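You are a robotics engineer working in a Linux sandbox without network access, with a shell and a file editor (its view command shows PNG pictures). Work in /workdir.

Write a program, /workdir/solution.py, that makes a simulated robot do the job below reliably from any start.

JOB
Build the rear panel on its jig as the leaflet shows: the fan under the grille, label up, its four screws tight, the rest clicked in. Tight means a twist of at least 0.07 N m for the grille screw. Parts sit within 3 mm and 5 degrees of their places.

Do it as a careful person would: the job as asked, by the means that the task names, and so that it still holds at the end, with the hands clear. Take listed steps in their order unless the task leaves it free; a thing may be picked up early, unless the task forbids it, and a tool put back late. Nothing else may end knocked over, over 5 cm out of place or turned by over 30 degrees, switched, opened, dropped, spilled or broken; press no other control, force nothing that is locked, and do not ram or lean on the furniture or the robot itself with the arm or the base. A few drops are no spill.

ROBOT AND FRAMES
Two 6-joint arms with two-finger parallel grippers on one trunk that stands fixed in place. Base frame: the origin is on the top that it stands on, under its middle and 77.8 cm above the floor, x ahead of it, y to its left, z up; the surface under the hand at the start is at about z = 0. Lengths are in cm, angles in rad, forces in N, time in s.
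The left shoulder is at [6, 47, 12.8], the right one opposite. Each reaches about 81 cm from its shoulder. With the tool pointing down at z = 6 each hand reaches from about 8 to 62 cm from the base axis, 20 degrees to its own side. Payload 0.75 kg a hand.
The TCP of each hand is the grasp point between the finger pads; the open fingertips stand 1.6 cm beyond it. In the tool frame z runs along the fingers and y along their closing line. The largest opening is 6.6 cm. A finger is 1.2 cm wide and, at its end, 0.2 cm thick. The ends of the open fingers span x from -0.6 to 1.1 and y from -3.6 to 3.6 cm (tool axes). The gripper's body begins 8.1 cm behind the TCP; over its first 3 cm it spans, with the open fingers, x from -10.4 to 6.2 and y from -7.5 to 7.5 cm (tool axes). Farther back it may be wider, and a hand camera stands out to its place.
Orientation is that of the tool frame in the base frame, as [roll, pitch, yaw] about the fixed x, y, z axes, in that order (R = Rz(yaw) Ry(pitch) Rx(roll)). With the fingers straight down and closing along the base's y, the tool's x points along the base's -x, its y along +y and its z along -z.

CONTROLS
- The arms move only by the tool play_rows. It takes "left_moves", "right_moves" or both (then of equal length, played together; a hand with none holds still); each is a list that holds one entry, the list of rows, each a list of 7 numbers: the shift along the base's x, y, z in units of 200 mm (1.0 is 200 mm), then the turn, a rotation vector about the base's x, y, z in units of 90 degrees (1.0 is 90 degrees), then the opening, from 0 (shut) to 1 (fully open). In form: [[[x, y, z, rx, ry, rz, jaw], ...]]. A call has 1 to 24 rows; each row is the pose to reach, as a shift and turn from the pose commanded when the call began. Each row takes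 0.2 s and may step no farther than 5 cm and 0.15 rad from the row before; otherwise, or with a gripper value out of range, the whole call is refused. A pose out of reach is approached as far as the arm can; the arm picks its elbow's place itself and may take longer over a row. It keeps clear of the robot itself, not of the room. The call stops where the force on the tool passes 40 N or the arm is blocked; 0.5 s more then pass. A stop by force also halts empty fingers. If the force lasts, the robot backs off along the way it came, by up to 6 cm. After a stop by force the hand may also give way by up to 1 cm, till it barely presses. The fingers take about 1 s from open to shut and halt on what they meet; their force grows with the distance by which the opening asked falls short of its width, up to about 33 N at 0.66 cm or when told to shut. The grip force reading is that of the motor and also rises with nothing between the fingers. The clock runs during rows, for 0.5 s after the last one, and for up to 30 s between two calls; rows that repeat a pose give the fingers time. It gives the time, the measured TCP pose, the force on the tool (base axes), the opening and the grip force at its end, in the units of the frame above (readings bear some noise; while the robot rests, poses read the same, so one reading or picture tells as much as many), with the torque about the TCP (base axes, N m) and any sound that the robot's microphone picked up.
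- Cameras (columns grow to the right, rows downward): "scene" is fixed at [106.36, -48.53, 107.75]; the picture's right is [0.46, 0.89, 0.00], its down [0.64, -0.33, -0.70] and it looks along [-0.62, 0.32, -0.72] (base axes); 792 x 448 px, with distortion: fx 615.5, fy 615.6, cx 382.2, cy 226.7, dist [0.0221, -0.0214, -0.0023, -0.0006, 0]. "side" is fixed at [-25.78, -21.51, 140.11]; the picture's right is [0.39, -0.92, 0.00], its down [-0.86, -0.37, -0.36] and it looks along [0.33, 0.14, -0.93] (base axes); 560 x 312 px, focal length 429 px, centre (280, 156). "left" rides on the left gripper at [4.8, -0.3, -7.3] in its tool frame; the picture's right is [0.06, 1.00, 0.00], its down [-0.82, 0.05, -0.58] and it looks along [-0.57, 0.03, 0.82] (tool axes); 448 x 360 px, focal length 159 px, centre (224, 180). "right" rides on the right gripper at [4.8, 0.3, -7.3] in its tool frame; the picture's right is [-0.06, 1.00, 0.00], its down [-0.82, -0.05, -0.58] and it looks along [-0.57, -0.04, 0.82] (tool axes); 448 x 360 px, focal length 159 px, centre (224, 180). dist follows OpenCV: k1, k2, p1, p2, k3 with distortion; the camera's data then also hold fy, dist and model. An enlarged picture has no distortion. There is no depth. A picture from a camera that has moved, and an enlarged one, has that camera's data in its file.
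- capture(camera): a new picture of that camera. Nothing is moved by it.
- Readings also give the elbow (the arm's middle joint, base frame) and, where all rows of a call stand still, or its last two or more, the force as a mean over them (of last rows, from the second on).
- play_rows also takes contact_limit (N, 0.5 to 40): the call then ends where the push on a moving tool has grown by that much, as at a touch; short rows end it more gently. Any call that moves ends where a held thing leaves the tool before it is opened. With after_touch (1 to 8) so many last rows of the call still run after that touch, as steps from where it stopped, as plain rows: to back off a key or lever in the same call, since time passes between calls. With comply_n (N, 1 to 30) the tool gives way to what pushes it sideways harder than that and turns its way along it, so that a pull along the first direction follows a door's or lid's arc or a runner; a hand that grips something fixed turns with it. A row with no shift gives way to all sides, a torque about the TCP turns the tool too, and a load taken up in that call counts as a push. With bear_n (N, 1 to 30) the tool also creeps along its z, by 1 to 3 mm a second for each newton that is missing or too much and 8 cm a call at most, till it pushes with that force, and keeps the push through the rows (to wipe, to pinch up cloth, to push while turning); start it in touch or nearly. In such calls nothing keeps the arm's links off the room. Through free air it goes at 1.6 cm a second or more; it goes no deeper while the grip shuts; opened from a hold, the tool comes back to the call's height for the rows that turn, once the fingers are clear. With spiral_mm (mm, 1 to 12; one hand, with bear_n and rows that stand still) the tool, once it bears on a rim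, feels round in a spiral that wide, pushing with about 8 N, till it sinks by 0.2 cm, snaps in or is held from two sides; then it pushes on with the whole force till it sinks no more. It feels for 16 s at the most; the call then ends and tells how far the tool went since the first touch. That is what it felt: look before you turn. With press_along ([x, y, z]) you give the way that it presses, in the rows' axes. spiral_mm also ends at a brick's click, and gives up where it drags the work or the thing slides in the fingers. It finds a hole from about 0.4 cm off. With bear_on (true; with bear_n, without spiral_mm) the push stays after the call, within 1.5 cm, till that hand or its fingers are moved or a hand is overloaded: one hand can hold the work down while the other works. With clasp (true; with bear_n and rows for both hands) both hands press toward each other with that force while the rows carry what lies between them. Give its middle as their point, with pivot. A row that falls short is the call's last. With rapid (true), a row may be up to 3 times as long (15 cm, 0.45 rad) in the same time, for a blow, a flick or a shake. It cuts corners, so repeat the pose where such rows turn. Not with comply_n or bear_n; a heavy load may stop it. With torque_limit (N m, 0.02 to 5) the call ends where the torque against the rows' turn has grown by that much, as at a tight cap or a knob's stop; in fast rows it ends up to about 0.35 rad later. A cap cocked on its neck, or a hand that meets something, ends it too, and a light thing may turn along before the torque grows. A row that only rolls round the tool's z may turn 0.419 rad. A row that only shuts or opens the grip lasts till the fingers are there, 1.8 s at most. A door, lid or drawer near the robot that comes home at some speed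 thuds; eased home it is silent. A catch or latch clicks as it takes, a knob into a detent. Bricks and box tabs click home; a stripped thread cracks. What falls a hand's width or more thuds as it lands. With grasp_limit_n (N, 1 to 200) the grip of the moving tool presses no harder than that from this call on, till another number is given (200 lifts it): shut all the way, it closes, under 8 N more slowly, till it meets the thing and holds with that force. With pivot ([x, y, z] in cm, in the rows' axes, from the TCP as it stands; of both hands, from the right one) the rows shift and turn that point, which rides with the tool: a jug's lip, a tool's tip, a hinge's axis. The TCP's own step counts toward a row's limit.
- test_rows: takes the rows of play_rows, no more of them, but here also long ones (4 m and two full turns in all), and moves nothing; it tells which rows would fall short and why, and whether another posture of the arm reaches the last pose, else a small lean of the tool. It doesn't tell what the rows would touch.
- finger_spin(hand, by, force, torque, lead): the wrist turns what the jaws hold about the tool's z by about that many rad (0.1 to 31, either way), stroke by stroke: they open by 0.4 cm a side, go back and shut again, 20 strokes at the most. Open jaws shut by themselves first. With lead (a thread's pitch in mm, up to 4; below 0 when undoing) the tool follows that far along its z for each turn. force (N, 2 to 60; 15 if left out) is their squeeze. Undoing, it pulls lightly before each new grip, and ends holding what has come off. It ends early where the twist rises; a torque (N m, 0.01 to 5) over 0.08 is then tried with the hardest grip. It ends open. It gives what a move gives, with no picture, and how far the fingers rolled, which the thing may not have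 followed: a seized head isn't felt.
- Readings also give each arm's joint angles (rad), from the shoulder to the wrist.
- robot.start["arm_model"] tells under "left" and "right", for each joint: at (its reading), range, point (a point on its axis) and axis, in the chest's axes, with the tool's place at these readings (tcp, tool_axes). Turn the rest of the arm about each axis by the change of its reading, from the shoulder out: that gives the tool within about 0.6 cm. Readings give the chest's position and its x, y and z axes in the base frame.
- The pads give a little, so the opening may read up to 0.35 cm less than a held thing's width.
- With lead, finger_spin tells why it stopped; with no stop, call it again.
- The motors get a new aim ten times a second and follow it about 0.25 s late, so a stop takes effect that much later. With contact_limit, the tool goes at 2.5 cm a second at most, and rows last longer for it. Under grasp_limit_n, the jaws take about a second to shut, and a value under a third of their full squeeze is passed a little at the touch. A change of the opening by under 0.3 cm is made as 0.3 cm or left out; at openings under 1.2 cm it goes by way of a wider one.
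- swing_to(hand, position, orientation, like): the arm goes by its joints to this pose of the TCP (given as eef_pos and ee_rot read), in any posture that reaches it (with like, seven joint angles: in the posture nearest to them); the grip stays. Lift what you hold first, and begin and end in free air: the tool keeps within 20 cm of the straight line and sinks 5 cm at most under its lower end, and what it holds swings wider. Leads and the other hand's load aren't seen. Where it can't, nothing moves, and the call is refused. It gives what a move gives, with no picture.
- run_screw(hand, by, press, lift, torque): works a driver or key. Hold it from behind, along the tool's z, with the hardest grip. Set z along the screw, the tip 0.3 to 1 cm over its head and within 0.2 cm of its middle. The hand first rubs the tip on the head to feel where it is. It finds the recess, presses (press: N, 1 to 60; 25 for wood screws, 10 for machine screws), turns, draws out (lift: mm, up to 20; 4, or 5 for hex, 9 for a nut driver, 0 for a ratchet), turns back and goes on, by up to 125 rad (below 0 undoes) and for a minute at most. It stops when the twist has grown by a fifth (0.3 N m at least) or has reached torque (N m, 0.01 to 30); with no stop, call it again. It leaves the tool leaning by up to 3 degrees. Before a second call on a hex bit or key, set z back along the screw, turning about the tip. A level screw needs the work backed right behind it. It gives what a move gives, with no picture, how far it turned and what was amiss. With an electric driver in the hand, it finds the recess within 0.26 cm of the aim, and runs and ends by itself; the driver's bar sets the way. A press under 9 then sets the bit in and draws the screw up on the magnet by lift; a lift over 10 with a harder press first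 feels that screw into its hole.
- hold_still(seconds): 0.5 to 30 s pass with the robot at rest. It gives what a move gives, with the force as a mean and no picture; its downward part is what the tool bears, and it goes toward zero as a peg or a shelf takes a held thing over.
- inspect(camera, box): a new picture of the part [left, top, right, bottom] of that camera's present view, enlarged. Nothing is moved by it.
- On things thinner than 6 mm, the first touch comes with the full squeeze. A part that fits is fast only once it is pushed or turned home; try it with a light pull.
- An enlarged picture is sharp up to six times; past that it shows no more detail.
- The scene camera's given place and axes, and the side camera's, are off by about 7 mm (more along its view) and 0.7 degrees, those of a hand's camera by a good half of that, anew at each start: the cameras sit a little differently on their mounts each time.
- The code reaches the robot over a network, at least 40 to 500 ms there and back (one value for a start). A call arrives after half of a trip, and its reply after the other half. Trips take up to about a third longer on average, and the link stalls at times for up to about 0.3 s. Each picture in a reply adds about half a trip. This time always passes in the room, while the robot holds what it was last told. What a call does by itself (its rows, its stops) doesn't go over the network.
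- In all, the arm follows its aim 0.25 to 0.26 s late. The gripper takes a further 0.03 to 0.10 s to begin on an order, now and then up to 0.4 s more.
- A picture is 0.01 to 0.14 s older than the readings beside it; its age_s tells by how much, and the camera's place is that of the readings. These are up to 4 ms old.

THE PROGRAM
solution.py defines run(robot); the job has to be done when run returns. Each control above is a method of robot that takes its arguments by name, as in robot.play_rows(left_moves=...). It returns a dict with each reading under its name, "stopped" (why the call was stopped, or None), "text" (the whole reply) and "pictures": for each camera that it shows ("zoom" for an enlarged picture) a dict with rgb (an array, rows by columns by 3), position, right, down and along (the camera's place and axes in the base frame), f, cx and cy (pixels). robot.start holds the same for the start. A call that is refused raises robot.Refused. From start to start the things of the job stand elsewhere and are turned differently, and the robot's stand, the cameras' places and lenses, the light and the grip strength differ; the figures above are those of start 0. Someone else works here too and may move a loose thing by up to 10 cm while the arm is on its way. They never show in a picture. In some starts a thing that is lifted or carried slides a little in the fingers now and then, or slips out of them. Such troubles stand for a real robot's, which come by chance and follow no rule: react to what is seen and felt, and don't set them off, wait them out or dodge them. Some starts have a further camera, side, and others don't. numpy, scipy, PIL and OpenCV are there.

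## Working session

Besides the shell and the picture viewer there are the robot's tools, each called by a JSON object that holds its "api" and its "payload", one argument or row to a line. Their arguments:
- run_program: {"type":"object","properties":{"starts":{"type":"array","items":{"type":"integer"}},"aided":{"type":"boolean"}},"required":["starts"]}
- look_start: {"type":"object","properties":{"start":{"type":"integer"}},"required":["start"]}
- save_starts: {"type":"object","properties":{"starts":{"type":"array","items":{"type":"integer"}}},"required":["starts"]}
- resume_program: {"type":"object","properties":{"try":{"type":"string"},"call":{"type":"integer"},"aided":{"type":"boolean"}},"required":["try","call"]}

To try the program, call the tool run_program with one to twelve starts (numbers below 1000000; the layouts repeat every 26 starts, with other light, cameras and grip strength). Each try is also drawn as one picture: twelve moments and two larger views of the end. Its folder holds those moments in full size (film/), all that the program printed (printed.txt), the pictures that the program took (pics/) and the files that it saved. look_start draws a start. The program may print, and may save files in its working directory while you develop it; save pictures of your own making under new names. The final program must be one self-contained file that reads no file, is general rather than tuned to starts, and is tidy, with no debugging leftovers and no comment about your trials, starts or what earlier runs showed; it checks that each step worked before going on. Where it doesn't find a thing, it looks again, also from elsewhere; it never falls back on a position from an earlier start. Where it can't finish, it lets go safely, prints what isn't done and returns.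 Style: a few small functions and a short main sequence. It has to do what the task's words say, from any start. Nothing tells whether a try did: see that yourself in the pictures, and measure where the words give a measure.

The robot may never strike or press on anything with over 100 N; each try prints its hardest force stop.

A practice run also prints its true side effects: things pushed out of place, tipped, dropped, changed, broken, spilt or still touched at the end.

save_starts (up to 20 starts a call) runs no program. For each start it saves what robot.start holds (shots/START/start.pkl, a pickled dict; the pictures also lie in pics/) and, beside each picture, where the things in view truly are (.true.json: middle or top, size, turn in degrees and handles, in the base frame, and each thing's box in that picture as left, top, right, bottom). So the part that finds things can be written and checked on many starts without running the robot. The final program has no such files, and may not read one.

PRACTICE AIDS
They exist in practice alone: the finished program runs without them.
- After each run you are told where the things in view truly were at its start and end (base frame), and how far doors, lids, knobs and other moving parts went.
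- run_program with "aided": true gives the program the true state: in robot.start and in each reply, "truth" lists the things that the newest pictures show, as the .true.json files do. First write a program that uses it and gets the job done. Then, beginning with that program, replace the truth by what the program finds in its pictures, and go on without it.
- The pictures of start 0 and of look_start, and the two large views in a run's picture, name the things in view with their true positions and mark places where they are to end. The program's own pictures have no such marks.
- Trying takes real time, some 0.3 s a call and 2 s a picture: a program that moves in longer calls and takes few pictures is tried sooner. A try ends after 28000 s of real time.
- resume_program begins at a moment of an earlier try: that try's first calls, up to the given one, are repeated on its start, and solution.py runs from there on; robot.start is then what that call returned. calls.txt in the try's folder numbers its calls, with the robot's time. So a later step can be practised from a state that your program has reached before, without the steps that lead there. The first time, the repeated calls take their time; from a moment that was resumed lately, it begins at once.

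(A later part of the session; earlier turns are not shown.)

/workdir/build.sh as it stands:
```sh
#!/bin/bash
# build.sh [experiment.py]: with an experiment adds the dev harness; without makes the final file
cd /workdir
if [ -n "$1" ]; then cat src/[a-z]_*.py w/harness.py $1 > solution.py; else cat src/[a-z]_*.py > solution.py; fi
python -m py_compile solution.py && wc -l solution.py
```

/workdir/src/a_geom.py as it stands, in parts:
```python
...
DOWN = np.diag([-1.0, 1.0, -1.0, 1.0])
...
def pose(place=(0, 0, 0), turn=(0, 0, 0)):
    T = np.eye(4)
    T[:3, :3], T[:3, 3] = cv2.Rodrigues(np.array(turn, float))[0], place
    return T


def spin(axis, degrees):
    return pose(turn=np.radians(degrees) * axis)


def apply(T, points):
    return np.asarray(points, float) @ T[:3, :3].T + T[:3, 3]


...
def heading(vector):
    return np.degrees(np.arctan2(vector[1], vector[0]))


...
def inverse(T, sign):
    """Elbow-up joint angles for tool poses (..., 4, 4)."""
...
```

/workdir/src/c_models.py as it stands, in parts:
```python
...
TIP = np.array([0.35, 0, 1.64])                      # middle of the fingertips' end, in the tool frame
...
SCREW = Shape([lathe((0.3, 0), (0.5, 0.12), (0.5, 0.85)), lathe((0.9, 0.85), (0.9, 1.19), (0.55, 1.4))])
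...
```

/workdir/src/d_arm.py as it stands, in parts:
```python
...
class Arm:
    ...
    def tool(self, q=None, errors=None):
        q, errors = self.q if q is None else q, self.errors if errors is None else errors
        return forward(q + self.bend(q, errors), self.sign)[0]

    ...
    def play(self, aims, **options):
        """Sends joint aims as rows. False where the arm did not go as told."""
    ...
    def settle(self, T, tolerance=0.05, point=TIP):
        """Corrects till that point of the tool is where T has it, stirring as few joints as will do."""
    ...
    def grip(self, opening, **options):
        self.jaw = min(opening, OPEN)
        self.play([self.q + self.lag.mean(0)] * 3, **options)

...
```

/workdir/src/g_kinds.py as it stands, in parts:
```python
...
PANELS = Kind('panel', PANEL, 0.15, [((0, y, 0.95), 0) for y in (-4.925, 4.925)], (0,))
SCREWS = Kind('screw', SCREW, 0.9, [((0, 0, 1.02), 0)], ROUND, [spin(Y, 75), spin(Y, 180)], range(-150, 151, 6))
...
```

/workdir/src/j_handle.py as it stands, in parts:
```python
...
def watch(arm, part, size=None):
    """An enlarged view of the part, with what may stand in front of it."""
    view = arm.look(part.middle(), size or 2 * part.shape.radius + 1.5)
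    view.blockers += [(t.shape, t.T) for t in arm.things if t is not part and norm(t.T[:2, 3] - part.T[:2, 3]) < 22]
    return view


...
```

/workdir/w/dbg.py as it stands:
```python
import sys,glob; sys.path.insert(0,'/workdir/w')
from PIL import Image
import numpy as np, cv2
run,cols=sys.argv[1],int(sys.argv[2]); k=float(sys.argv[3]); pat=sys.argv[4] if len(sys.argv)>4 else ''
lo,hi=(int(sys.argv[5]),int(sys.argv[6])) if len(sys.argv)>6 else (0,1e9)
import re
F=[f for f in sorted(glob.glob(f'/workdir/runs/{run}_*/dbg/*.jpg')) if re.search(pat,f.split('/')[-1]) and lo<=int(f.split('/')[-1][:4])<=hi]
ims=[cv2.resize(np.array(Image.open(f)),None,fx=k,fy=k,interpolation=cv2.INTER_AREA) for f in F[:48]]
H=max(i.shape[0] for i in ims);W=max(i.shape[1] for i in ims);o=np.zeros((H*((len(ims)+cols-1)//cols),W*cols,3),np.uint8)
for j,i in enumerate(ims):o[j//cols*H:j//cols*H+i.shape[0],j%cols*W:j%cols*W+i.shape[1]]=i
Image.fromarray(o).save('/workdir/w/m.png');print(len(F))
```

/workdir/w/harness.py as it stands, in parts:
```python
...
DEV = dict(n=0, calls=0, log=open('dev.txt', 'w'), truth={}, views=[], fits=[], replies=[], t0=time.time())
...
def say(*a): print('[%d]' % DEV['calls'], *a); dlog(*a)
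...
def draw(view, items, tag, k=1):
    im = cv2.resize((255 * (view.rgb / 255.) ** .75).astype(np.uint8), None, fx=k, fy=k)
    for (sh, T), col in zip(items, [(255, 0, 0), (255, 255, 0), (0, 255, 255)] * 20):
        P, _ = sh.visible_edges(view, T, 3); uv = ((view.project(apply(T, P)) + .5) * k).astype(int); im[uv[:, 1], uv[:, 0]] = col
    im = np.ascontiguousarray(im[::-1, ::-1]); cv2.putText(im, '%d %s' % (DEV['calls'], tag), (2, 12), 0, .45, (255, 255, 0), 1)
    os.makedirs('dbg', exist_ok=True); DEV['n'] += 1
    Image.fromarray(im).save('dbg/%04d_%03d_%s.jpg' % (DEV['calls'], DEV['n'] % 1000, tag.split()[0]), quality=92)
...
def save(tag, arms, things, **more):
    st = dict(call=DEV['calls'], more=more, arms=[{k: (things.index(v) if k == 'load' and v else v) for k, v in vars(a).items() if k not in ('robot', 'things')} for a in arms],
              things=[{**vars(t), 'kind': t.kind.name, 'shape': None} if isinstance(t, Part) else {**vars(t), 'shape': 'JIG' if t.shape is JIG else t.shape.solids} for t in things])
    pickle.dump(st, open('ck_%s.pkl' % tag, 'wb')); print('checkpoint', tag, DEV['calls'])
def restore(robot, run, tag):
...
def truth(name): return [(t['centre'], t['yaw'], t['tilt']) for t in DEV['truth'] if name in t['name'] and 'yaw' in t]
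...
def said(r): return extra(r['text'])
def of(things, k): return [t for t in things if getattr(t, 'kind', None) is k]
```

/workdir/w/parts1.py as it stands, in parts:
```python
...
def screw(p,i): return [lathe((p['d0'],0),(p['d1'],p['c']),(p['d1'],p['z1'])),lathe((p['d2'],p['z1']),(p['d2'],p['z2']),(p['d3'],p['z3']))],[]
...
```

{"api": "resume_program", "payload": {
  "try": "037_start0",
  "call": 341,
  "aided": true
}}

```text
start 0: the program ran to its end; ended at 769 s after 6 calls; force stops 0; side effects: rp panel is still touched; rp screw2 is still touched; picture: runs/038_start0/film.png
truly, at the start (base frame, cm): exhaust fan middle [15.1, -4.4, 1.3], turned -85.0 degrees; rear panel middle [40.4, 1.8, 0.8], turned -90.0 degrees; grille screw middle [32.8, -8.6, 0.7], turned 41.0 degrees; grille screw middle [26.7, -5.8, 1.4], turned -34.0 degrees; grille screw middle [36.3, -19.0, 0.4], turned 0.0 degrees; power inlet middle [33.5, 45.3, 1.3], turned 176.0 degrees; snap-in rocker middle [25.5, 34.8, 0.8], turned -49.0 degrees; port blank middle [33.0, 25.5, 0.9], turned -155.0 degrees; grommet middle [22.8, -46.9, 0.7], turned 113.0 degrees; grommet middle [14.6, -30.0, 0.7], turned 161.0 degrees; slot blank middle [49.0, 23.5, 0.9], turned -67.0 degrees; slot blank middle [40.6, 37.5, 0.9], turned 177.0 degrees; slot blank middle [21.9, 27.4, 0.9], turned -115.0 degrees; slot blank middle [17.6, 15.4, 0.9], turned -177.0 degrees; cross screwdriver middle [34.5, -28.6, 10.1], turned -90.0 degrees; rear panel leaflet middle [59.3, -2.6, 13.3], turned -89.0 degrees
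truly, at the end (base frame, cm): exhaust fan middle [25.8, 6.0, 2.3], turned -90.0 degrees; rear panel middle [25.8, -2.0, 4.3], turned -90.0 degrees; grille screw middle [23.3, 8.5, 3.5], turned -129.0 degrees; grille screw middle [36.3, -19.0, 0.4], turned -42.0 degrees; power inlet middle [33.5, 45.3, 1.3], turned 176.0 degrees; snap-in rocker middle [25.5, 34.8, 0.8], turned -49.0 degrees; port blank middle [33.0, 25.5, 0.9], turned -155.0 degrees; grommet middle [22.8, -46.9, 0.7], turned 113.0 degrees; grommet middle [14.6, -30.0, 0.7], turned 161.0 degrees; slot blank middle [49.0, 23.5, 0.9], turned -67.0 degrees; slot blank middle [40.6, 37.5, 0.9], turned 177.0 degrees; slot blank middle [21.9, 27.4, 0.9], turned -115.0 degrees; slot blank middle [17.6, 15.4, 0.9], turned -177.0 degrees; exhaust fan rotor middle [25.8, 6.0, 2.2], turned to -0.4 degrees (shut 0.0, open 360.0); electric cross screwdriver middle [34.4, -37.3, 15.9], turned -90.0 degrees; way bar (green end pushed in: it drives in; red: o middle [33.9, -37.3, 10.8], slid to 0.5 (shut -0.5, open 0.5)
truly, parts that move: way bar (green end pushed in: it drives in; red: o slides from -5 (shut) to 5 (open) mm: 5 at the start, 5 to 5 on the way, 5 at the end; exhaust fan rotor turns from 0 (shut) to 360 (open) degrees: -0.2 at the start, -0.5 to -0.1 on the way, -0.4 at the end
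[334] fingers rolled: 0.698 | strokes: 1 | stopped: the grip shut on nothing 762.0 [-1.07 -0.17  0.5 ] 2.91 [0.12, 0.13, -0.06]
[335] [([23.3, 8.5, 3.5], -129.0, 0)]
[336] fingers rolled: 0.0 | strokes: 0 | stopped: the jaws are shut, and hold nothing 765.0 [-1.08 -0.17  0.5 ] 2.91 [0.21, 0.12, -0.11]
[337] [([23.3, 8.5, 3.5], -129.0, 0)]
[338] fingers rolled: 0.0 | strokes: 0 | stopped: the jaws are shut, and hold nothing 767.9 [-1.08 -0.17  0.5 ] 2.91 [0.18, 0.14, -0.09]
[339] [([23.3, 8.5, 3.5], -129.0, 0)]
real 136 s, 339 calls
```

```bash
cd /workdir && python w/dbg.py 038 3 0.7; cat runs/038_start0/dev.txt | cut -c1-250; cat runs/038_start0/calls.txt | tail -14
```

```text
3
[334] finger_spin left {'hand': 'left', 'by': 6.3, 'lead': 0.8, 'torque': 0.1} t 762.0 [22.52, 9.03, 5.41] F [-4.0, -3.5, 1.4] w 2.91 15.7 the grip shut on nothing fingers rolled: 0.698 | strokes: 1 | stopped: the grip shut on nothing
[334] fingers rolled: 0.698 | strokes: 1 | stopped: the grip shut on nothing 762.0 [-1.07 -0.17  0.5 ] 2.91 [0.12, 0.13, -0.06]
[335] [([23.3, 8.5, 3.5], -129.0, 0)]
[336] finger_spin left {'hand': 'left', 'by': 6.3, 'lead': 0.8, 'torque': 0.1} t 765.0 [22.51, 9.03, 5.41] F [-2.8, -2.3, 1.9] w 2.91 17.4 the jaws are shut, and hold nothing fingers rolled: 0.0 | strokes: 0 | stopped: the jaws are shut, and hold not
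[336] fingers rolled: 0.0 | strokes: 0 | stopped: the jaws are shut, and hold nothing 765.0 [-1.08 -0.17  0.5 ] 2.91 [0.21, 0.12, -0.11]
[337] [([23.3, 8.5, 3.5], -129.0, 0)]
[338] finger_spin left {'hand': 'left', 'by': 6.3, 'lead': 0.8, 'torque': 0.1} t 767.9 [22.51, 9.03, 5.41] F [-3.1, -2.7, 2.9] w 2.91 17.9 the jaws are shut, and hold nothing fingers rolled: 0.0 | strokes: 0 | stopped: the jaws are shut, and hold not
[338] fingers rolled: 0.0 | strokes: 0 | stopped: the jaws are shut, and hold nothing 767.9 [-1.08 -0.17  0.5 ] 2.91 [0.18, 0.14, -0.09]
[339] [([23.3, 8.5, 3.5], -129.0, 0)]
334 613.3 s finger_spin
335 613.6 s inspect
336 641.0 s finger_spin
337 641.3 s inspect
338 678.5 s finger_spin
339 678.9 s inspect
340 704.8 s finger_spin
341 705.1 s inspect
342 762.0 s finger_spin
343 762.4 s inspect
344 765.0 s finger_spin
345 765.3 s inspect
346 767.9 s finger_spin
347 768.2 s inspect
```

View /workdir/w/m.png

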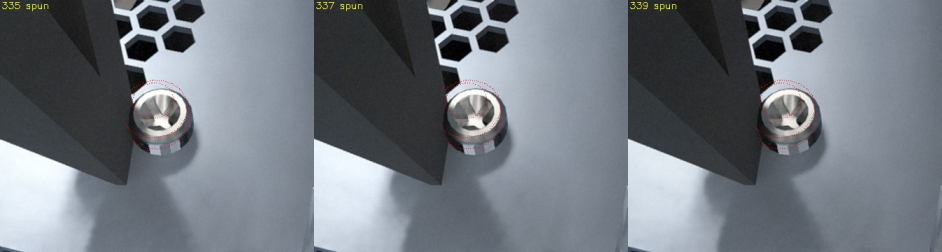

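View /workdir/runs/038_start0/film.png

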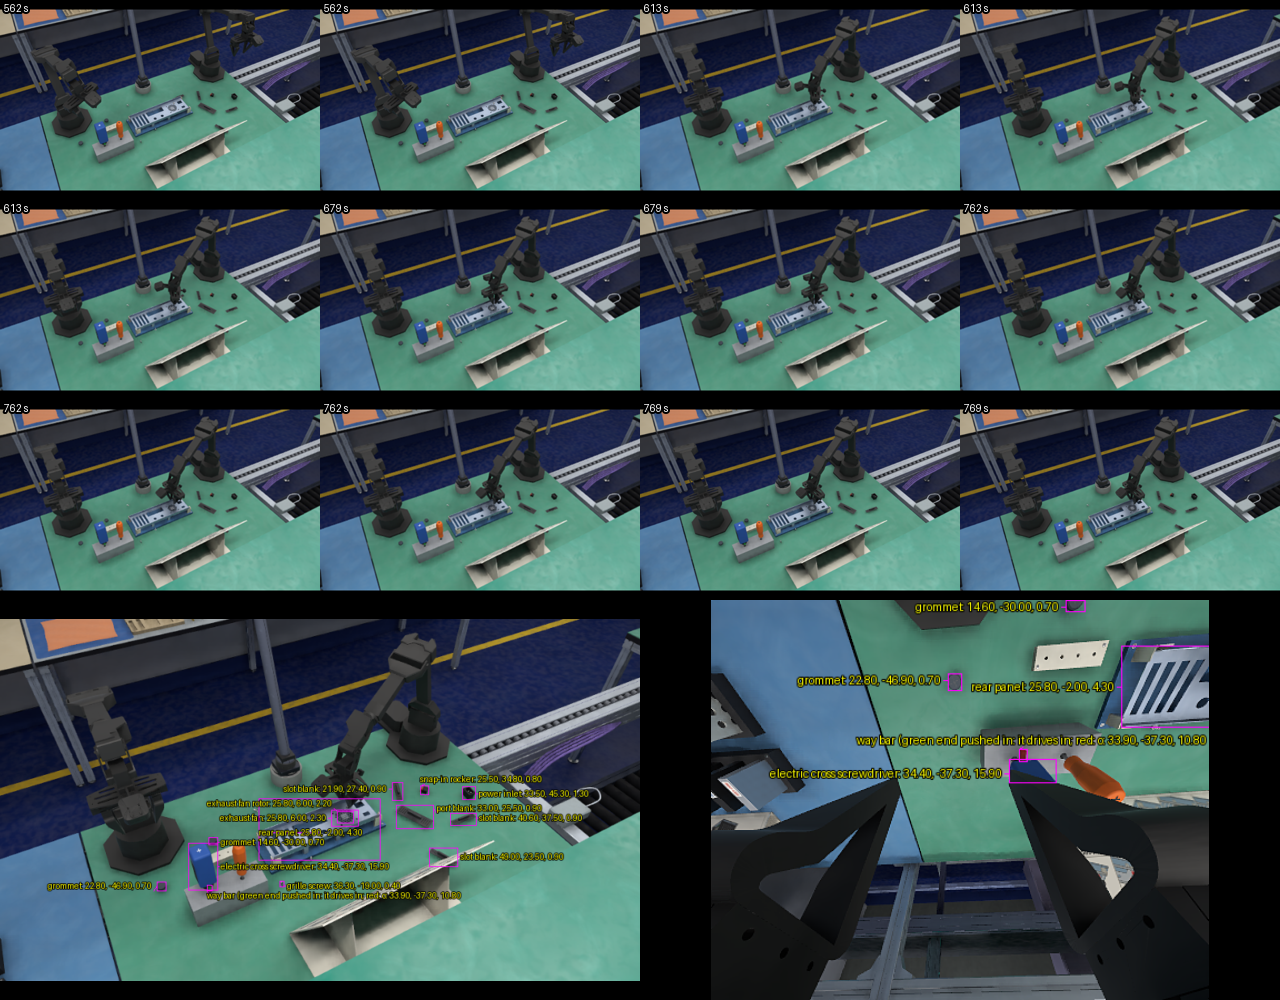

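```bash
cd /workdir && ls runs/038_start0/film; python - <<'E'
import pickle
R=pickle.load(open('/workdir/runs/038_start0/replies.pkl','rb'))
for r in R[:1]: print({k:v for k,v in r.items() if not k.startswith('right')})
R=pickle.load(open('/workdir/runs/037_start0/replies.pkl','rb'))
for r in R[-5:]: print(r['left_joint angles'],r['left_eef_pos'])
E
```

```text
00_562s.png
01_562s.png
02_613s.png
03_613s.png
04_613s.png
05_679s.png
06_679s.png
07_762s.png
08_762s.png
09_762s.png
10_769s.png
11_769s.png
{'stopped': 'the grip shut on nothing', 'time': 762.0, 'left_eef_pos': [22.52, 9.03, 5.41], 'left_ee_rot': [-3.112, -0.045, 1.784], 'left_ft_force': [-4.0, -3.5, 1.4], 'left_mean force': [-3.33, -2.62, 1.65], 'left_moment': [0.12, 0.13, -0.06], 'left_gripper_width': 2.91, 'left_grasp_force': 15.7, 'left_joint angles': [1.15, 0.344, 0.0, 1.702, 0.023, 1.147, -0.216], 'left_elbow': [12.39, 32.7, 39.0], 'chest position': [0.02, 0.01, 12.8], 'chest axes': [[1.0, 0.0, 0.0], [0.0, 1.0, 0.0], [0.0, 0.0, 1.0]], 'fingers rolled': 0.698, 'strokes': 1, 'call': 334}
[1.129, 0.335, 0.0, 1.703, 0.016, 1.133, -0.059] [23.56, 9.19, 5.71]
[1.129, 0.333, 0.0, 1.712, 0.014, 1.122, -0.901] [23.53, 9.26, 5.53]
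[1.131, 0.333, 0.0, 1.714, 0.014, 1.114, -0.899] [23.53, 9.13, 5.46]
[1.131, 0.335, 0.0, 1.716, 0.014, 1.112, -2.032] [23.53, 9.17, 5.39]
[1.131, 0.333, 0.0, 1.717, 0.017, 1.11, -2.018] [23.49, 9.16, 5.39]
```

```bash
cd /workdir && cat > exp/e14.py <<'E'
def experiment(robot):
    arms, things, jig = restore(robot, '037', 'k'); L, R = arms
    panel, = of(things, PANELS); screw = of(things, SCREWS)[1]; arm = L
    T = arm.tool(); seat = screw.T @ pose(.6 * Z); e6 = np.eye(6)[5] * arm.sign
    def roll(to, step, **k):
        a = inverse(arm.aim, arm.sign); d = to - a[5] * arm.sign
        return arm.play([a + e6 * s for s in np.linspace(0, d, 2 + int(abs(d) / step))[1:]], **k)
    def state(tag): say(tag, 'q6 %.3f lag %.3f' % (arm.q[5] * arm.sign, (inverse(arm.aim, arm.sign)[5] - arm.q[5]) * arm.sign), 'M', DEV['last']['left_moment'][2], 'w', arm.opening, (apply(arm.tool(), TIP * Z) - seat[:3, 3]), DEV['last']['stopped'] or '')
    def see(tag): draw(watch(arm, screw, 3), [(SCREW, screw.T)], tag); say([t[:2] for t in truth('grille') if t[0][2] > 3])
    for k in range(4):
        roll(-2.7, .4); state('back')
        t = arm.tool(); arm.settle(pose(seat[:3, 3] + .15 * Z) @ spin(Z, heading(-t[:3, 0])) @ DOWN @ pose(-TIP * Z), .05, TIP * Z); state('settled'); see('before')
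        arm.grip(0); state('grip')
        roll(2.7, .3, torque_limit=.1); state('rolled'); see('after')
        arm.grip(1.7)
    save('l', arms, things)
    roll(-2.7, .4); t = arm.tool(); arm.settle(pose(seat[:3, 3] + .12 * Z) @ spin(Z, heading(-t[:3, 0])) @ DOWN @ pose(-TIP * Z), .05, TIP * Z); arm.grip(0)
    save('m', arms, things)
    for k in range(26):
        roll(-2.5 + .2 * k, .1); state('step')
        if k % 3 == 0: see('step')
        if abs(DEV['last']['left_moment'][2]) > .2: break
    see('end')
E
./build.sh exp/e14.py
```

```text
1055 solution.py
```

{"api": "resume_program", "payload": {
  "try": "037_start0",
  "call": 333,
  "aided": true
}}

```text
start 0: the program ran to its end; ended at 670 s after 49 calls; force stops 0; side effects: rp screw2 is still touched; picture: runs/039_start0/film.png
truly, at the start (base frame, cm): exhaust fan middle [15.1, -4.4, 1.3], turned -85.0 degrees; rear panel middle [40.4, 1.8, 0.8], turned -90.0 degrees; grille screw middle [32.8, -8.6, 0.7], turned 41.0 degrees; grille screw middle [26.7, -5.8, 1.4], turned -34.0 degrees; grille screw middle [36.3, -19.0, 0.4], turned 0.0 degrees; power inlet middle [33.5, 45.3, 1.3], turned 176.0 degrees; snap-in rocker middle [25.5, 34.8, 0.8], turned -49.0 degrees; port blank middle [33.0, 25.5, 0.9], turned -155.0 degrees; grommet middle [22.8, -46.9, 0.7], turned 113.0 degrees; grommet middle [14.6, -30.0, 0.7], turned 161.0 degrees; slot blank middle [49.0, 23.5, 0.9], turned -67.0 degrees; slot blank middle [40.6, 37.5, 0.9], turned 177.0 degrees; slot blank middle [21.9, 27.4, 0.9], turned -115.0 degrees; slot blank middle [17.6, 15.4, 0.9], turned -177.0 degrees; cross screwdriver middle [34.5, -28.6, 10.1], turned -90.0 degrees; rear panel leaflet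 middle [59.3, -2.6, 13.3], turned -89.0 degrees
truly, at the end (base frame, cm): exhaust fan middle [25.8, 6.0, 2.3], turned -90.0 degrees; rear panel middle [25.8, -2.0, 4.3], turned -90.0 degrees; grille screw middle [23.3, 8.5, 3.5], turned 141.0 degrees; grille screw middle [36.3, -19.0, 0.4], turned -42.0 degrees; power inlet middle [33.5, 45.3, 1.3], turned 176.0 degrees; snap-in rocker middle [25.5, 34.8, 0.8], turned -49.0 degrees; port blank middle [33.0, 25.5, 0.9], turned -155.0 degrees; grommet middle [22.8, -46.9, 0.7], turned 113.0 degrees; grommet middle [14.6, -30.0, 0.7], turned 161.0 degrees; slot blank middle [49.0, 23.5, 0.9], turned -67.0 degrees; slot blank middle [40.6, 37.5, 0.9], turned 177.0 degrees; slot blank middle [21.9, 27.4, 0.9], turned -115.0 degrees; slot blank middle [17.6, 15.4, 0.9], turned -177.0 degrees; exhaust fan rotor middle [25.8, 6.0, 2.2], turned to -0.1 degrees (shut 0.0, open 360.0); electric cross screwdriver middle [34.4, -37.3, 15.9], turned -90.0 degrees; way bar (green end pushed in: it drives in; red: o middle [33.9, -37.3, 10.8], slid to 0.5 (shut -0.5, open 0.5)
truly, parts that move: way bar (green end pushed in: it drives in; red: o slides from -5 (shut) to 5 (open) mm: 5 at the start, 5 to 5 on the way, 5 at the end; exhaust fan rotor turns from 0 (shut) to 360 (open) degrees: -0.2 at the start, -0.2 to -0 on the way, -0.1 at the end
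[334] back q6 -2.684 lag -0.016 M -0.01 w 1.99 [-0.02 -0.01  0.21] 
[340] settled q6 -2.687 lag -0.002 M -0.02 w 1.99 [ 0.   -0.03  0.12] 
[341] [([23.3, 8.5, 3.8], -57.0)]
[342] grip q6 -2.690 lag 0.003 M 0.0 w 0.78 [-0.01  0.01  0.12] 
[343] rolled q6 2.686 lag 0.014 M 0.04 w 0.78 [-0.06  0.03  0.08] 
[344] [([23.3, 8.5, 3.7], -5.0)]
[346] back q6 -2.688 lag -0.012 M 0.0 w 1.67 [-0.1   0.03  0.07] 
[354] settled q6 -2.692 lag -0.002 M 0.01 w 1.67 [-0.03  0.01  0.05] 
[355] [([23.3, 8.5, 3.7], -5.0)]
[356] grip q6 -2.694 lag 0.003 M 0.03 w 0.8 [-0.06  0.05  0.08] 
[357] rolled q6 2.688 lag 0.012 M 0.03 w 0.8 [-0.08  0.01  0.07] 
[358] [([23.3, 8.5, 3.7], 46.0)]
[360] back q6 -2.690 lag -0.010 M 0.03 w 1.69 [-0.15  0.15  0.12] 
[365] settled q6 -2.683 lag 0.001 M 0.02 w 1.69 [-0.03  0.02  0.14] 
[366] [([23.3, 8.5, 3.7], 46.0)]
[367] grip q6 -2.685 lag 0.003 M 0.02 w 0.8 [ 0.   -0.01  0.17] 
[368] rolled q6 2.688 lag 0.012 M 0.0 w 0.8 [-0.01  0.02  0.16] 
[369] [([23.3, 8.5, 3.6], 98.0)]
[371] back q6 -2.686 lag -0.014 M -0.02 w 1.69 [-0.03  0.05  0.17] 
[372] settled q6 -2.692 lag 0.008 M 0.05 w 1.69 [ 0.01 -0.02  0.19] 
[373] [([23.3, 8.5, 3.6], 98.0)]
[374] grip q6 -2.689 lag -0.001 M -0.06 w 0.74 [ 0.02 -0.06  0.2 ] 
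[375] rolled q6 2.693 lag 0.007 M -0.03 w 0.74 [ 0.03 -0.01  0.2 ] 
[376] [([23.3, 8.5, 3.6], 151.0)]
checkpoint l 377
checkpoint m 380
[381] step q6 -2.508 lag 0.008 M 0.05 w 0.78 [-0.01  0.08  0.04] 
[382] [([23.3, 8.5, 3.5], 141.0)]
Traceback (most recent call last):
  File "solution.py", line 1006, in run
    try: experiment(Spy(robot))
         ~~~~~~~~~~^^^^^^^^^^^^
  File "solution.py", line 1054, in experiment
    if abs(DEV['last']['left_moment'][2]) > .2: break
           ~~~~~~~~~~~^^^^^^^^^^^^^^^
KeyError: 'left_moment'

real 55 s, 382 calls
```

```bash
cd /workdir && cat > exp/e14.py <<'E'
def experiment(robot):
    arms, things, jig = restore(robot, '039', 'm'); L, R = arms
    panel, = of(things, PANELS); screw = of(things, SCREWS)[1]; arm = L
    T = arm.tool(); seat = screw.T @ pose(.6 * Z); e6 = np.eye(6)[5] * arm.sign
    def roll(to, step, **k):
        a = inverse(arm.aim, arm.sign); d = to - a[5] * arm.sign
        return arm.play([a + e6 * s for s in np.linspace(0, d, 2 + int(abs(d) / step))[1:]], **k)
    for k in range(22):
        roll(-2.4 + .25 * k, .1); r = DEV['last']; v = watch(arm, screw, 3); draw(v, [], 'step')
        say('q6 %.3f lag %.3f' % (arm.q[5] * arm.sign, (inverse(arm.aim, arm.sign)[5] - arm.q[5]) * arm.sign), 'M', r['left_moment'][2], arm.opening, (apply(arm.tool(), TIP * Z) - seat[:3, 3]), said(r), [t[1] for t in truth('grille') if t[0][2] > 3])
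        if abs(r['left_moment'][2]) > .25: break
E
./build.sh exp/e14.py
```

```text
1043 solution.py
```

{"api": "resume_program", "payload": {
  "try": "039_start0",
  "call": 380,
  "aided": true
}}

```text
start 0: the program ran to its end; ended at 712 s after 44 calls; force stops 0; side effects: rp screw2 is still touched; picture: runs/040_start0/film.png
truly, at the start (base frame, cm): exhaust fan middle [15.1, -4.4, 1.3], turned -85.0 degrees; rear panel middle [40.4, 1.8, 0.8], turned -90.0 degrees; grille screw middle [32.8, -8.6, 0.7], turned 41.0 degrees; grille screw middle [26.7, -5.8, 1.4], turned -34.0 degrees; grille screw middle [36.3, -19.0, 0.4], turned 0.0 degrees; power inlet middle [33.5, 45.3, 1.3], turned 176.0 degrees; snap-in rocker middle [25.5, 34.8, 0.8], turned -49.0 degrees; port blank middle [33.0, 25.5, 0.9], turned -155.0 degrees; grommet middle [22.8, -46.9, 0.7], turned 113.0 degrees; grommet middle [14.6, -30.0, 0.7], turned 161.0 degrees; slot blank middle [49.0, 23.5, 0.9], turned -67.0 degrees; slot blank middle [40.6, 37.5, 0.9], turned 177.0 degrees; slot blank middle [21.9, 27.4, 0.9], turned -115.0 degrees; slot blank middle [17.6, 15.4, 0.9], turned -177.0 degrees; cross screwdriver middle [34.5, -28.6, 10.1], turned -90.0 degrees; rear panel leaflet middle [59.3, -2.6, 13.3], turned -89.0 degrees
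truly, at the end (base frame, cm): exhaust fan middle [25.8, 6.0, 2.3], turned -90.0 degrees; rear panel middle [25.8, -2.0, 4.3], turned -90.0 degrees; grille screw middle [23.3, 8.5, 3.5], turned -165.0 degrees; grille screw middle [36.3, -19.0, 0.4], turned -42.0 degrees; power inlet middle [33.5, 45.3, 1.3], turned 176.0 degrees; snap-in rocker middle [25.5, 34.8, 0.8], turned -49.0 degrees; port blank middle [33.0, 25.5, 0.9], turned -155.0 degrees; grommet middle [22.8, -46.9, 0.7], turned 113.0 degrees; grommet middle [14.6, -30.0, 0.7], turned 161.0 degrees; slot blank middle [49.0, 23.5, 0.9], turned -67.0 degrees; slot blank middle [40.6, 37.5, 0.9], turned 177.0 degrees; slot blank middle [21.9, 27.4, 0.9], turned -115.0 degrees; slot blank middle [17.6, 15.4, 0.9], turned -177.0 degrees; exhaust fan rotor middle [25.8, 6.0, 2.2], turned to -0.1 degrees (shut 0.0, open 360.0); electric cross screwdriver middle [34.4, -37.3, 15.9], turned -90.0 degrees; way bar (green end pushed in: it drives in; red: o middle [33.9, -37.3, 10.8], slid to 0.5 (shut -0.5, open 0.5)
truly, parts that move: exhaust fan rotor turns from 0 (shut) to 360 (open) degrees: -0.2 at the start, -0.2 to -0 on the way, -0.1 at the end; way bar (green end pushed in: it drives in; red: o slides from -5 (shut) to 5 (open) mm: 5 at the start, 5 to 5 on the way, 5 at the end
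[382] q6 -2.407 lag 0.007 M 0.01 0.78 [-0.03  0.06  0.05]  [135.0]
[384] q6 -2.160 lag 0.010 M 0.02 0.78 [-0.02  0.05  0.05]  [121.0]
[386] q6 -1.904 lag 0.004 M 0.05 0.78 [-0.01  0.05  0.05]  [106.0]
[388] q6 -1.660 lag 0.010 M 0.06 0.78 [-0.01  0.05  0.05]  [92.0]
[390] q6 -1.408 lag 0.008 M -0.01 0.78 [0.   0.03 0.05]  [78.0]
[392] q6 -1.156 lag 0.006 M 0.01 0.78 [0.   0.02 0.05]  [63.0]
[394] q6 -0.904 lag 0.004 M 0.02 0.78 [0.03 0.05 0.07]  [49.0]
[396] q6 -0.655 lag 0.005 M 0.02 0.78 [0.03 0.05 0.07]  [35.0]
[398] q6 -0.406 lag 0.006 M -0.01 0.78 [0.02 0.04 0.07]  [20.0]
[400] q6 -0.157 lag 0.007 M -0.01 0.78 [0.01 0.02 0.07]  [6.0]
[402] q6 0.094 lag 0.006 M 0.07 0.78 [0.   0.01 0.07]  [-8.0]
[404] q6 0.345 lag 0.005 M 0.07 0.78 [-0.02  0.    0.07]  [-22.0]
[406] q6 0.599 lag 0.001 M -0.03 0.78 [-0.06 -0.01  0.08]  [-37.0]
[408] q6 0.846 lag 0.004 M 0.05 0.78 [-0.06 -0.02  0.08]  [-51.0]
[410] q6 1.102 lag -0.002 M 0.0 0.78 [-0.07 -0.02  0.08]  [-66.0]
[412] q6 1.347 lag 0.003 M -0.01 0.78 [-0.07 -0.    0.08]  [-80.0]
[414] q6 1.598 lag 0.002 M -0.01 0.78 [-0.07  0.01  0.08]  [-94.0]
[416] q6 1.844 lag 0.006 M 0.0 0.78 [-0.06  0.02  0.04]  [-108.0]
[418] q6 2.098 lag 0.002 M 0.03 0.78 [-0.06  0.03  0.04]  [-123.0]
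[420] q6 2.344 lag 0.006 M 0.01 0.78 [-0.06  0.04  0.04]  [-137.0]
[422] q6 2.591 lag 0.009 M 0.05 0.78 [-0.05  0.05  0.01]  [-151.0]
[424] q6 2.846 lag 0.004 M 0.01 0.78 [-0.05  0.06  0.01]  [-165.0]
real 90 s, 424 calls
```

```bash
cd /workdir && cat > exp/e14.py <<'E'
def experiment(robot):
    arms, things, jig = restore(robot, '039', 'm'); L, R = arms
    panel, = of(things, PANELS); screw = of(things, SCREWS)[1]; arm = L
    T = arm.tool(); seat = screw.T @ pose(.6 * Z); e6 = np.eye(6)[5] * arm.sign
    def roll(to, step, **k):
        a = inverse(arm.aim, arm.sign); d = to - a[5] * arm.sign
        return arm.play([a + e6 * s for s in np.linspace(0, d, 2 + int(abs(d) / step))[1:]], **k)
    roll(2.85, .3); arm.grip(1.7); roll(-2.7, .4); t = arm.tool(); arm.settle(pose(seat[:3, 3] + .1 * Z) @ spin(Z, heading(-t[:3, 0])) @ DOWN @ pose(-TIP * Z), .05, TIP * Z); arm.grip(0)
    save('m', arms, things)
    for k in range(22):
        roll(-2.4 + .25 * k, .1); r = DEV['last']; v = watch(arm, screw, 3); draw(v, [], 'step')
        say('q6 %.3f lag %.3f' % (arm.q[5] * arm.sign, (inverse(arm.aim, arm.sign)[5] - arm.q[5]) * arm.sign), 'M', r['left_moment'][2], arm.opening, (apply(arm.tool(), TIP * Z) - seat[:3, 3]), said(r), [t[1] for t in truth('grille') if t[0][2] > 3])
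        if abs(r['left_moment'][2]) > .4: break
E
./build.sh exp/e14.py
```

```text
1045 solution.py
```

{"api": "resume_program", "payload": {
  "try": "039_start0",
  "call": 380,
  "aided": true
}}

```text
start 0: the program ran to its end; ended at 735 s after 56 calls; force stops 0; side effects: rp screw2 is still touched; picture: runs/041_start0/film.png
truly, at the start (base frame, cm): exhaust fan middle [15.1, -4.4, 1.3], turned -85.0 degrees; rear panel middle [40.4, 1.8, 0.8], turned -90.0 degrees; grille screw middle [32.8, -8.6, 0.7], turned 41.0 degrees; grille screw middle [26.7, -5.8, 1.4], turned -34.0 degrees; grille screw middle [36.3, -19.0, 0.4], turned 0.0 degrees; power inlet middle [33.5, 45.3, 1.3], turned 176.0 degrees; snap-in rocker middle [25.5, 34.8, 0.8], turned -49.0 degrees; port blank middle [33.0, 25.5, 0.9], turned -155.0 degrees; grommet middle [22.8, -46.9, 0.7], turned 113.0 degrees; grommet middle [14.6, -30.0, 0.7], turned 161.0 degrees; slot blank middle [49.0, 23.5, 0.9], turned -67.0 degrees; slot blank middle [40.6, 37.5, 0.9], turned 177.0 degrees; slot blank middle [21.9, 27.4, 0.9], turned -115.0 degrees; slot blank middle [17.6, 15.4, 0.9], turned -177.0 degrees; cross screwdriver middle [34.5, -28.6, 10.1], turned -90.0 degrees; rear panel leaflet middle [59.3, -2.6, 13.3], turned -89.0 degrees
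truly, at the end (base frame, cm): exhaust fan middle [25.8, 6.0, 2.3], turned -91.0 degrees; rear panel middle [25.8, -2.0, 4.3], turned -90.0 degrees; grille screw middle [23.3, 8.5, 3.4], turned -119.0 degrees; grille screw middle [36.3, -19.0, 0.4], turned -42.0 degrees; power inlet middle [33.5, 45.3, 1.3], turned 176.0 degrees; snap-in rocker middle [25.5, 34.8, 0.8], turned -49.0 degrees; port blank middle [33.0, 25.5, 0.9], turned -155.0 degrees; grommet middle [22.8, -46.9, 0.7], turned 113.0 degrees; grommet middle [14.6, -30.0, 0.7], turned 161.0 degrees; slot blank middle [49.0, 23.5, 0.9], turned -67.0 degrees; slot blank middle [40.6, 37.5, 0.9], turned 177.0 degrees; slot blank middle [21.9, 27.4, 0.9], turned -115.0 degrees; slot blank middle [17.6, 15.4, 0.9], turned -177.0 degrees; exhaust fan rotor middle [25.8, 6.0, 2.2], turned to -0.1 degrees (shut 0.0, open 360.0); electric cross screwdriver middle [34.4, -37.3, 15.9], turned -90.0 degrees; way bar (green end pushed in: it drives in; red: o middle [33.9, -37.3, 10.8], slid to 0.5 (shut -0.5, open 0.5)
truly, parts that move: exhaust fan rotor turns from 0 (shut) to 360 (open) degrees: -0.1 at the start, -0.1 to -0 on the way, -0.1 at the end; way bar (green end pushed in: it drives in; red: o slides from -5 (shut) to 5 (open) mm: 5 at the start, 5 to 5 on the way, 5 at the end
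checkpoint m 392
[394] q6 -2.406 lag 0.006 M 0.06 0.74 [0.02 0.02 0.15]  [178.0]
[396] q6 -2.156 lag 0.006 M 0.04 0.74 [0.02 0.02 0.15]  [164.0]
[398] q6 -1.905 lag 0.005 M -0.01 0.74 [0.03 0.02 0.15]  [150.0]
[400] q6 -1.653 lag 0.003 M 0.02 0.74 [0.04 0.04 0.16]  [136.0]
[402] q6 -1.407 lag 0.007 M 0.02 0.74 [0.04 0.02 0.17]  [121.0]
[404] q6 -1.150 lag -0.000 M -0.01 0.74 [0.04 0.01 0.17]  [107.0]
[406] q6 -0.906 lag 0.006 M 0.01 0.74 [ 0.04 -0.    0.17]  [93.0]
[408] q6 -0.653 lag 0.003 M 0.0 0.74 [ 0.03 -0.01  0.17]  [79.0]
[410] q6 -0.404 lag 0.004 M -0.02 0.74 [ 0.02 -0.02  0.17]  [65.0]
[412] q6 -0.155 lag 0.005 M 0.03 0.74 [ 0.01 -0.03  0.16]  [50.0]
[414] q6 0.093 lag 0.007 M 0.05 0.74 [-0.01 -0.03  0.18]  [36.0]
[416] q6 0.350 lag 0.000 M 0.01 0.74 [-0.03 -0.03  0.19]  [22.0]
[418] q6 0.593 lag 0.007 M 0.03 0.74 [-0.02 -0.03  0.18]  [8.0]
[420] q6 0.846 lag 0.004 M -0.02 0.74 [-0.03 -0.03  0.17]  [-6.0]
[422] q6 1.100 lag 0.000 M -0.01 0.72 [-0.03 -0.02  0.16]  [-21.0]
[424] q6 1.342 lag 0.008 M 0.02 0.72 [-0.02 -0.01  0.14]  [-35.0]
[426] q6 1.599 lag 0.001 M 0.0 0.72 [-0.03 -0.    0.13]  [-49.0]
[428] q6 1.844 lag 0.006 M 0.01 0.72 [-0.05  0.02  0.1 ]  [-63.0]
[430] q6 2.095 lag 0.005 M 0.02 0.72 [-0.05  0.03  0.1 ]  [-77.0]
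[432] q6 2.342 lag 0.008 M 0.03 0.72 [-0.04  0.04  0.1 ]  [-91.0]
[434] q6 2.592 lag 0.008 M 0.02 0.72 [-0.05  0.04  0.11]  [-105.0]
[436] q6 2.842 lag 0.008 M 0.07 0.72 [-0.03  0.04  0.12]  [-119.0]
real 59 s, 436 calls
```

```bash
cd /workdir && sed -i "s/restore(robot, '039', 'm')/restore(robot, '041', 'm')/; s/seat\[:3, 3\] + .1 \* Z/seat[:3, 3] + .02 * Z/" exp/e14.py && ./build.sh exp/e14.py; python w/dbg.py 041 3 0.8 '' 430 440
```

```text
1045 solution.py
4
```

{"api": "resume_program", "payload": {
  "try": "041_start0",
  "call": 392,
  "aided": true
}}

```text
start 0: the program ran to its end; ended at 751 s after 51 calls; force stops 0; side effects: rp screw2 is still touched; picture: runs/042_start0/film.png
truly, at the start (base frame, cm): exhaust fan middle [15.1, -4.4, 1.3], turned -85.0 degrees; rear panel middle [40.4, 1.8, 0.8], turned -90.0 degrees; grille screw middle [32.8, -8.6, 0.7], turned 41.0 degrees; grille screw middle [26.7, -5.8, 1.4], turned -34.0 degrees; grille screw middle [36.3, -19.0, 0.4], turned 0.0 degrees; power inlet middle [33.5, 45.3, 1.3], turned 176.0 degrees; snap-in rocker middle [25.5, 34.8, 0.8], turned -49.0 degrees; port blank middle [33.0, 25.5, 0.9], turned -155.0 degrees; grommet middle [22.8, -46.9, 0.7], turned 113.0 degrees; grommet middle [14.6, -30.0, 0.7], turned 161.0 degrees; slot blank middle [49.0, 23.5, 0.9], turned -67.0 degrees; slot blank middle [40.6, 37.5, 0.9], turned 177.0 degrees; slot blank middle [21.9, 27.4, 0.9], turned -115.0 degrees; slot blank middle [17.6, 15.4, 0.9], turned -177.0 degrees; cross screwdriver middle [34.5, -28.6, 10.1], turned -90.0 degrees; rear panel leaflet middle [59.3, -2.6, 13.3], turned -89.0 degrees
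truly, at the end (base frame, cm): exhaust fan middle [25.8, 6.0, 2.3], turned -90.0 degrees; rear panel middle [25.8, -2.0, 4.3], turned -90.0 degrees; grille screw middle [23.3, 8.5, 3.4], turned -75.0 degrees; grille screw middle [36.3, -19.0, 0.4], turned -42.0 degrees; power inlet middle [33.5, 45.3, 1.3], turned 176.0 degrees; snap-in rocker middle [25.5, 34.8, 0.8], turned -49.0 degrees; port blank middle [33.0, 25.5, 0.9], turned -155.0 degrees; grommet middle [22.8, -46.9, 0.7], turned 113.0 degrees; grommet middle [14.6, -30.0, 0.7], turned 161.0 degrees; slot blank middle [49.0, 23.5, 0.9], turned -67.0 degrees; slot blank middle [40.6, 37.5, 0.9], turned 177.0 degrees; slot blank middle [21.9, 27.4, 0.9], turned -115.0 degrees; slot blank middle [17.6, 15.4, 0.9], turned -177.0 degrees; exhaust fan rotor middle [25.8, 6.0, 2.2], turned to -0.3 degrees (shut 0.0, open 360.0); electric cross screwdriver middle [34.4, -37.3, 15.9], turned -90.0 degrees; way bar (green end pushed in: it drives in; red: o middle [33.9, -37.3, 10.8], slid to 0.5 (shut -0.5, open 0.5)
truly, parts that move: exhaust fan rotor turns from 0 (shut) to 360 (open) degrees: -0.1 at the start, -0.3 to -0 on the way, -0.3 at the end; way bar (green end pushed in: it drives in; red: o slides from -5 (shut) to 5 (open) mm: 5 at the start, 5 to 5 on the way, 5 at the end
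checkpoint m 399
[401] q6 -2.405 lag 0.005 M 0.03 0.74 [-0.03 -0.04  0.02]  [-135.0]
[403] q6 -2.157 lag 0.007 M 0.01 0.74 [-0.02 -0.03 -0.  ]  [-149.0]
[405] q6 -1.908 lag 0.008 M -0.01 0.74 [-0.02 -0.04  0.01]  [-163.0]
[407] q6 -1.657 lag 0.007 M 0.0 0.72 [-0.02 -0.04  0.02]  [-178.0]
[409] q6 -1.407 lag 0.007 M 0.01 0.72 [-0.01 -0.04  0.02]  [168.0]
[411] q6 -1.155 lag 0.005 M 0.06 0.72 [-0.03 -0.02  0.03]  [154.0]
[413] q6 -0.905 lag 0.005 M 0.01 0.72 [-0.01 -0.04  0.04]  [139.0]
[415] q6 -0.657 lag 0.007 M 0.02 0.72 [-0.02 -0.04  0.04]  [125.0]
[417] q6 -0.405 lag 0.005 M 0.02 0.72 [-0.03 -0.04  0.03]  [111.0]
[419] q6 -0.153 lag 0.003 M 0.02 0.72 [-0.02 -0.05 -0.01]  [96.0]
[421] q6 0.095 lag 0.005 M 0.03 0.72 [-0.01 -0.05 -0.01]  [82.0]
[423] q6 0.342 lag 0.008 M 0.04 0.72 [-0.02 -0.05 -0.01]  [68.0]
[425] q6 0.595 lag 0.005 M 0.05 0.72 [-0.01 -0.04 -0.01]  [53.0]
[427] q6 0.842 lag 0.008 M 0.04 0.72 [-0.02 -0.03 -0.  ]  [39.0]
[429] q6 1.090 lag 0.010 M -0.01 0.72 [-0.01 -0.04  0.01]  [25.0]
[431] q6 1.341 lag 0.009 M -0.01 0.72 [-0.01 -0.04  0.02]  [11.0]
[433] q6 1.593 lag 0.007 M 0.01 0.72 [-0.01 -0.05  0.02]  [-4.0]
[435] q6 1.848 lag 0.002 M 0.07 0.72 [-0.02 -0.06  0.02]  [-18.0]
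[437] q6 2.091 lag 0.009 M 0.03 0.72 [-0.   -0.04 -0.02]  [-32.0]
[439] q6 2.339 lag 0.011 M 0.08 0.72 [-0.   -0.05 -0.03]  [-47.0]
[441] q6 2.593 lag 0.007 M 0.02 0.72 [-0.   -0.03 -0.03]  [-61.0]
[443] q6 2.832 lag 0.018 M 0.17 0.72 [-0.   -0.04 -0.04]  [-75.0]
real 65 s, 443 calls
```

```bash
cd /workdir && cat > exp/e14.py <<'E'
def experiment(robot):
    arms, things, jig = restore(robot, '042', 'm'); L, R = arms
    panel, = of(things, PANELS); screw = of(things, SCREWS)[1]; arm = L
    T = arm.tool(); seat = screw.T @ pose(.6 * Z); e6 = np.eye(6)[5] * arm.sign
    def roll(to, step, **k):
        a = inverse(arm.aim, arm.sign); d = to - a[5] * arm.sign
        return arm.play([a + e6 * s for s in np.linspace(0, d, 2 + int(abs(d) / step))[1:]], **k)
    roll(2.5, .3); arm.grip(1.7); roll(-1.2, .4); t = arm.tool(); arm.settle(pose(seat[:3, 3] + .0 * Z) @ spin(Z, heading(-t[:3, 0])) @ DOWN @ pose(-TIP * Z), .05, TIP * Z); arm.grip(0)
    save('m', arms, things)
    for k in range(20):
        roll(-1.1 + .1 * k, .05); r = DEV['last']; v = watch(arm, screw, 3); draw(v, [], 'step')
        say('q6 %.3f lag %.3f' % (arm.q[5] * arm.sign, (inverse(arm.aim, arm.sign)[5] - arm.q[5]) * arm.sign), 'M', r['left_moment'][2], arm.opening, said(r), [t[1] for t in truth('grille') if t[0][2] > 3])
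    say([t for t in DEV['truth'] if t['centre'][2] > 2 and 'driver' not in t['name']])
E
./build.sh exp/e14.py
```

```text
1045 solution.py
```

{"api": "resume_program", "payload": {
  "try": "042_start0",
  "call": 399,
  "aided": true
}}

```text
start 0: the program ran to its end; ended at 759 s after 47 calls; force stops 0; side effects: rp screw2 is still touched; picture: runs/043_start0/film.png
truly, at the start (base frame, cm): exhaust fan middle [15.1, -4.4, 1.3], turned -85.0 degrees; rear panel middle [40.4, 1.8, 0.8], turned -90.0 degrees; grille screw middle [32.8, -8.6, 0.7], turned 41.0 degrees; grille screw middle [26.7, -5.8, 1.4], turned -34.0 degrees; grille screw middle [36.3, -19.0, 0.4], turned 0.0 degrees; power inlet middle [33.5, 45.3, 1.3], turned 176.0 degrees; snap-in rocker middle [25.5, 34.8, 0.8], turned -49.0 degrees; port blank middle [33.0, 25.5, 0.9], turned -155.0 degrees; grommet middle [22.8, -46.9, 0.7], turned 113.0 degrees; grommet middle [14.6, -30.0, 0.7], turned 161.0 degrees; slot blank middle [49.0, 23.5, 0.9], turned -67.0 degrees; slot blank middle [40.6, 37.5, 0.9], turned 177.0 degrees; slot blank middle [21.9, 27.4, 0.9], turned -115.0 degrees; slot blank middle [17.6, 15.4, 0.9], turned -177.0 degrees; cross screwdriver middle [34.5, -28.6, 10.1], turned -90.0 degrees; rear panel leaflet middle [59.3, -2.6, 13.3], turned -89.0 degrees
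truly, at the end (base frame, cm): exhaust fan middle [25.8, 6.0, 2.3], turned -90.0 degrees; rear panel middle [25.8, -2.0, 4.3], turned -90.0 degrees; grille screw middle [23.3, 8.5, 3.4], turned -87.0 degrees; grille screw middle [36.3, -19.0, 0.4], turned -42.0 degrees; power inlet middle [33.5, 45.3, 1.3], turned 176.0 degrees; snap-in rocker middle [25.5, 34.8, 0.8], turned -49.0 degrees; port blank middle [33.0, 25.5, 0.9], turned -155.0 degrees; grommet middle [22.8, -46.9, 0.7], turned 113.0 degrees; grommet middle [14.6, -30.0, 0.7], turned 161.0 degrees; slot blank middle [49.0, 23.5, 0.9], turned -67.0 degrees; slot blank middle [40.6, 37.5, 0.9], turned 177.0 degrees; slot blank middle [21.9, 27.4, 0.9], turned -115.0 degrees; slot blank middle [17.6, 15.4, 0.9], turned -177.0 degrees; exhaust fan rotor middle [25.8, 6.0, 2.2], turned to -0.2 degrees (shut 0.0, open 360.0); electric cross screwdriver middle [34.4, -37.3, 15.9], turned -90.0 degrees; way bar (green end pushed in: it drives in; red: o middle [33.9, -37.3, 10.8], slid to 0.5 (shut -0.5, open 0.5)
truly, parts that move: exhaust fan rotor turns from 0 (shut) to 360 (open) degrees: -0 at the start, -0.2 to -0 on the way, -0.2 at the end; way bar (green end pushed in: it drives in; red: o slides from -5 (shut) to 5 (open) mm: 5 at the start, 5 to 5 on the way, 5 at the end
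checkpoint m 406
[408] q6 -1.105 lag 0.005 M 0.04 0.76  [-60.0]
[410] q6 -1.007 lag 0.007 M 0.07 0.76  [-66.0]
[412] q6 -0.909 lag 0.009 M 0.08 0.76  [-71.0]
[414] q6 -0.806 lag 0.006 M 0.11 0.76  [-77.0]
[416] q6 -0.709 lag 0.009 M 0.13 0.72  [-81.0]
[418] q6 -0.610 lag 0.010 M 0.14 0.72  [-82.0]
[420] q6 -0.512 lag 0.012 M 0.17 0.72  [-82.0]
[422] q6 -0.408 lag 0.008 M 0.08 0.72  [-83.0]
[424] q6 -0.303 lag 0.003 M 0.04 0.76  [-83.0]
[426] q6 -0.203 lag 0.003 M 0.03 0.74  [-83.0]
[428] q6 -0.113 lag 0.013 M 0.13 0.74  [-83.0]
[430] q6 -0.004 lag 0.004 M 0.12 0.74  [-84.0]
[432] q6 0.096 lag 0.004 M 0.1 0.74  [-85.0]
[434] q6 0.191 lag 0.009 M 0.1 0.74  [-85.0]
[436] q6 0.296 lag 0.004 M 0.06 0.78  [-85.0]
[438] q6 0.392 lag 0.008 M 0.09 0.78  [-86.0]
[440] q6 0.496 lag 0.004 M 0.08 0.74  [-86.0]
[442] q6 0.590 lag 0.010 M 0.04 0.74  [-86.0]
[444] q6 0.695 lag 0.005 M 0.04 0.72  [-87.0]
[446] q6 0.793 lag 0.007 M 0.07 0.72  [-87.0]
[446] [{'name': 'exhaust fan', 'centre': [25.8, 6.0, 2.3], 'size': [6.0, 6.0, 2.5], 'yaw': -90.0, 'tilt': 0, 'foot_top_z': [1.0, 3.5]}, {'name': 'rear panel', 'centre': [25.8, -2.0, 4.3], 'size': [33.0, 10.0, 1.6], 'yaw': -90.0, 'tilt': 0, 'foot_top_z': [3.5, 5.1]}, {'name': 'grille screw', 'centre': [23.3, 8.5, 3.4], 'size': [0.9, 0.9, 1.4], 'yaw': -87.0, 'tilt': 0, 'foot_top_z': [2.7, 4.1]}, {'name': 'exhaust fan rotor', 'centre': [25.8, 6.0, 2.2], 'moves': 'turns', 'axis': [0.0, 0.0, 1.0], 'pivot': [25.8, 6.0, 1.0], 'now': -0.2, 'shut_open': [0.0, 360.0]}, {'name': 'way bar (green end pushed in: it drives in; red: o', 'centre': [33.9, -37.3, 10.8], 'moves': 'slides', 'axis': [-1.0, 0.0, -0.01], 'now': 0.5, 'shut_open': [-0.5, 0.5]}]
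real 53 s, 446 calls
```

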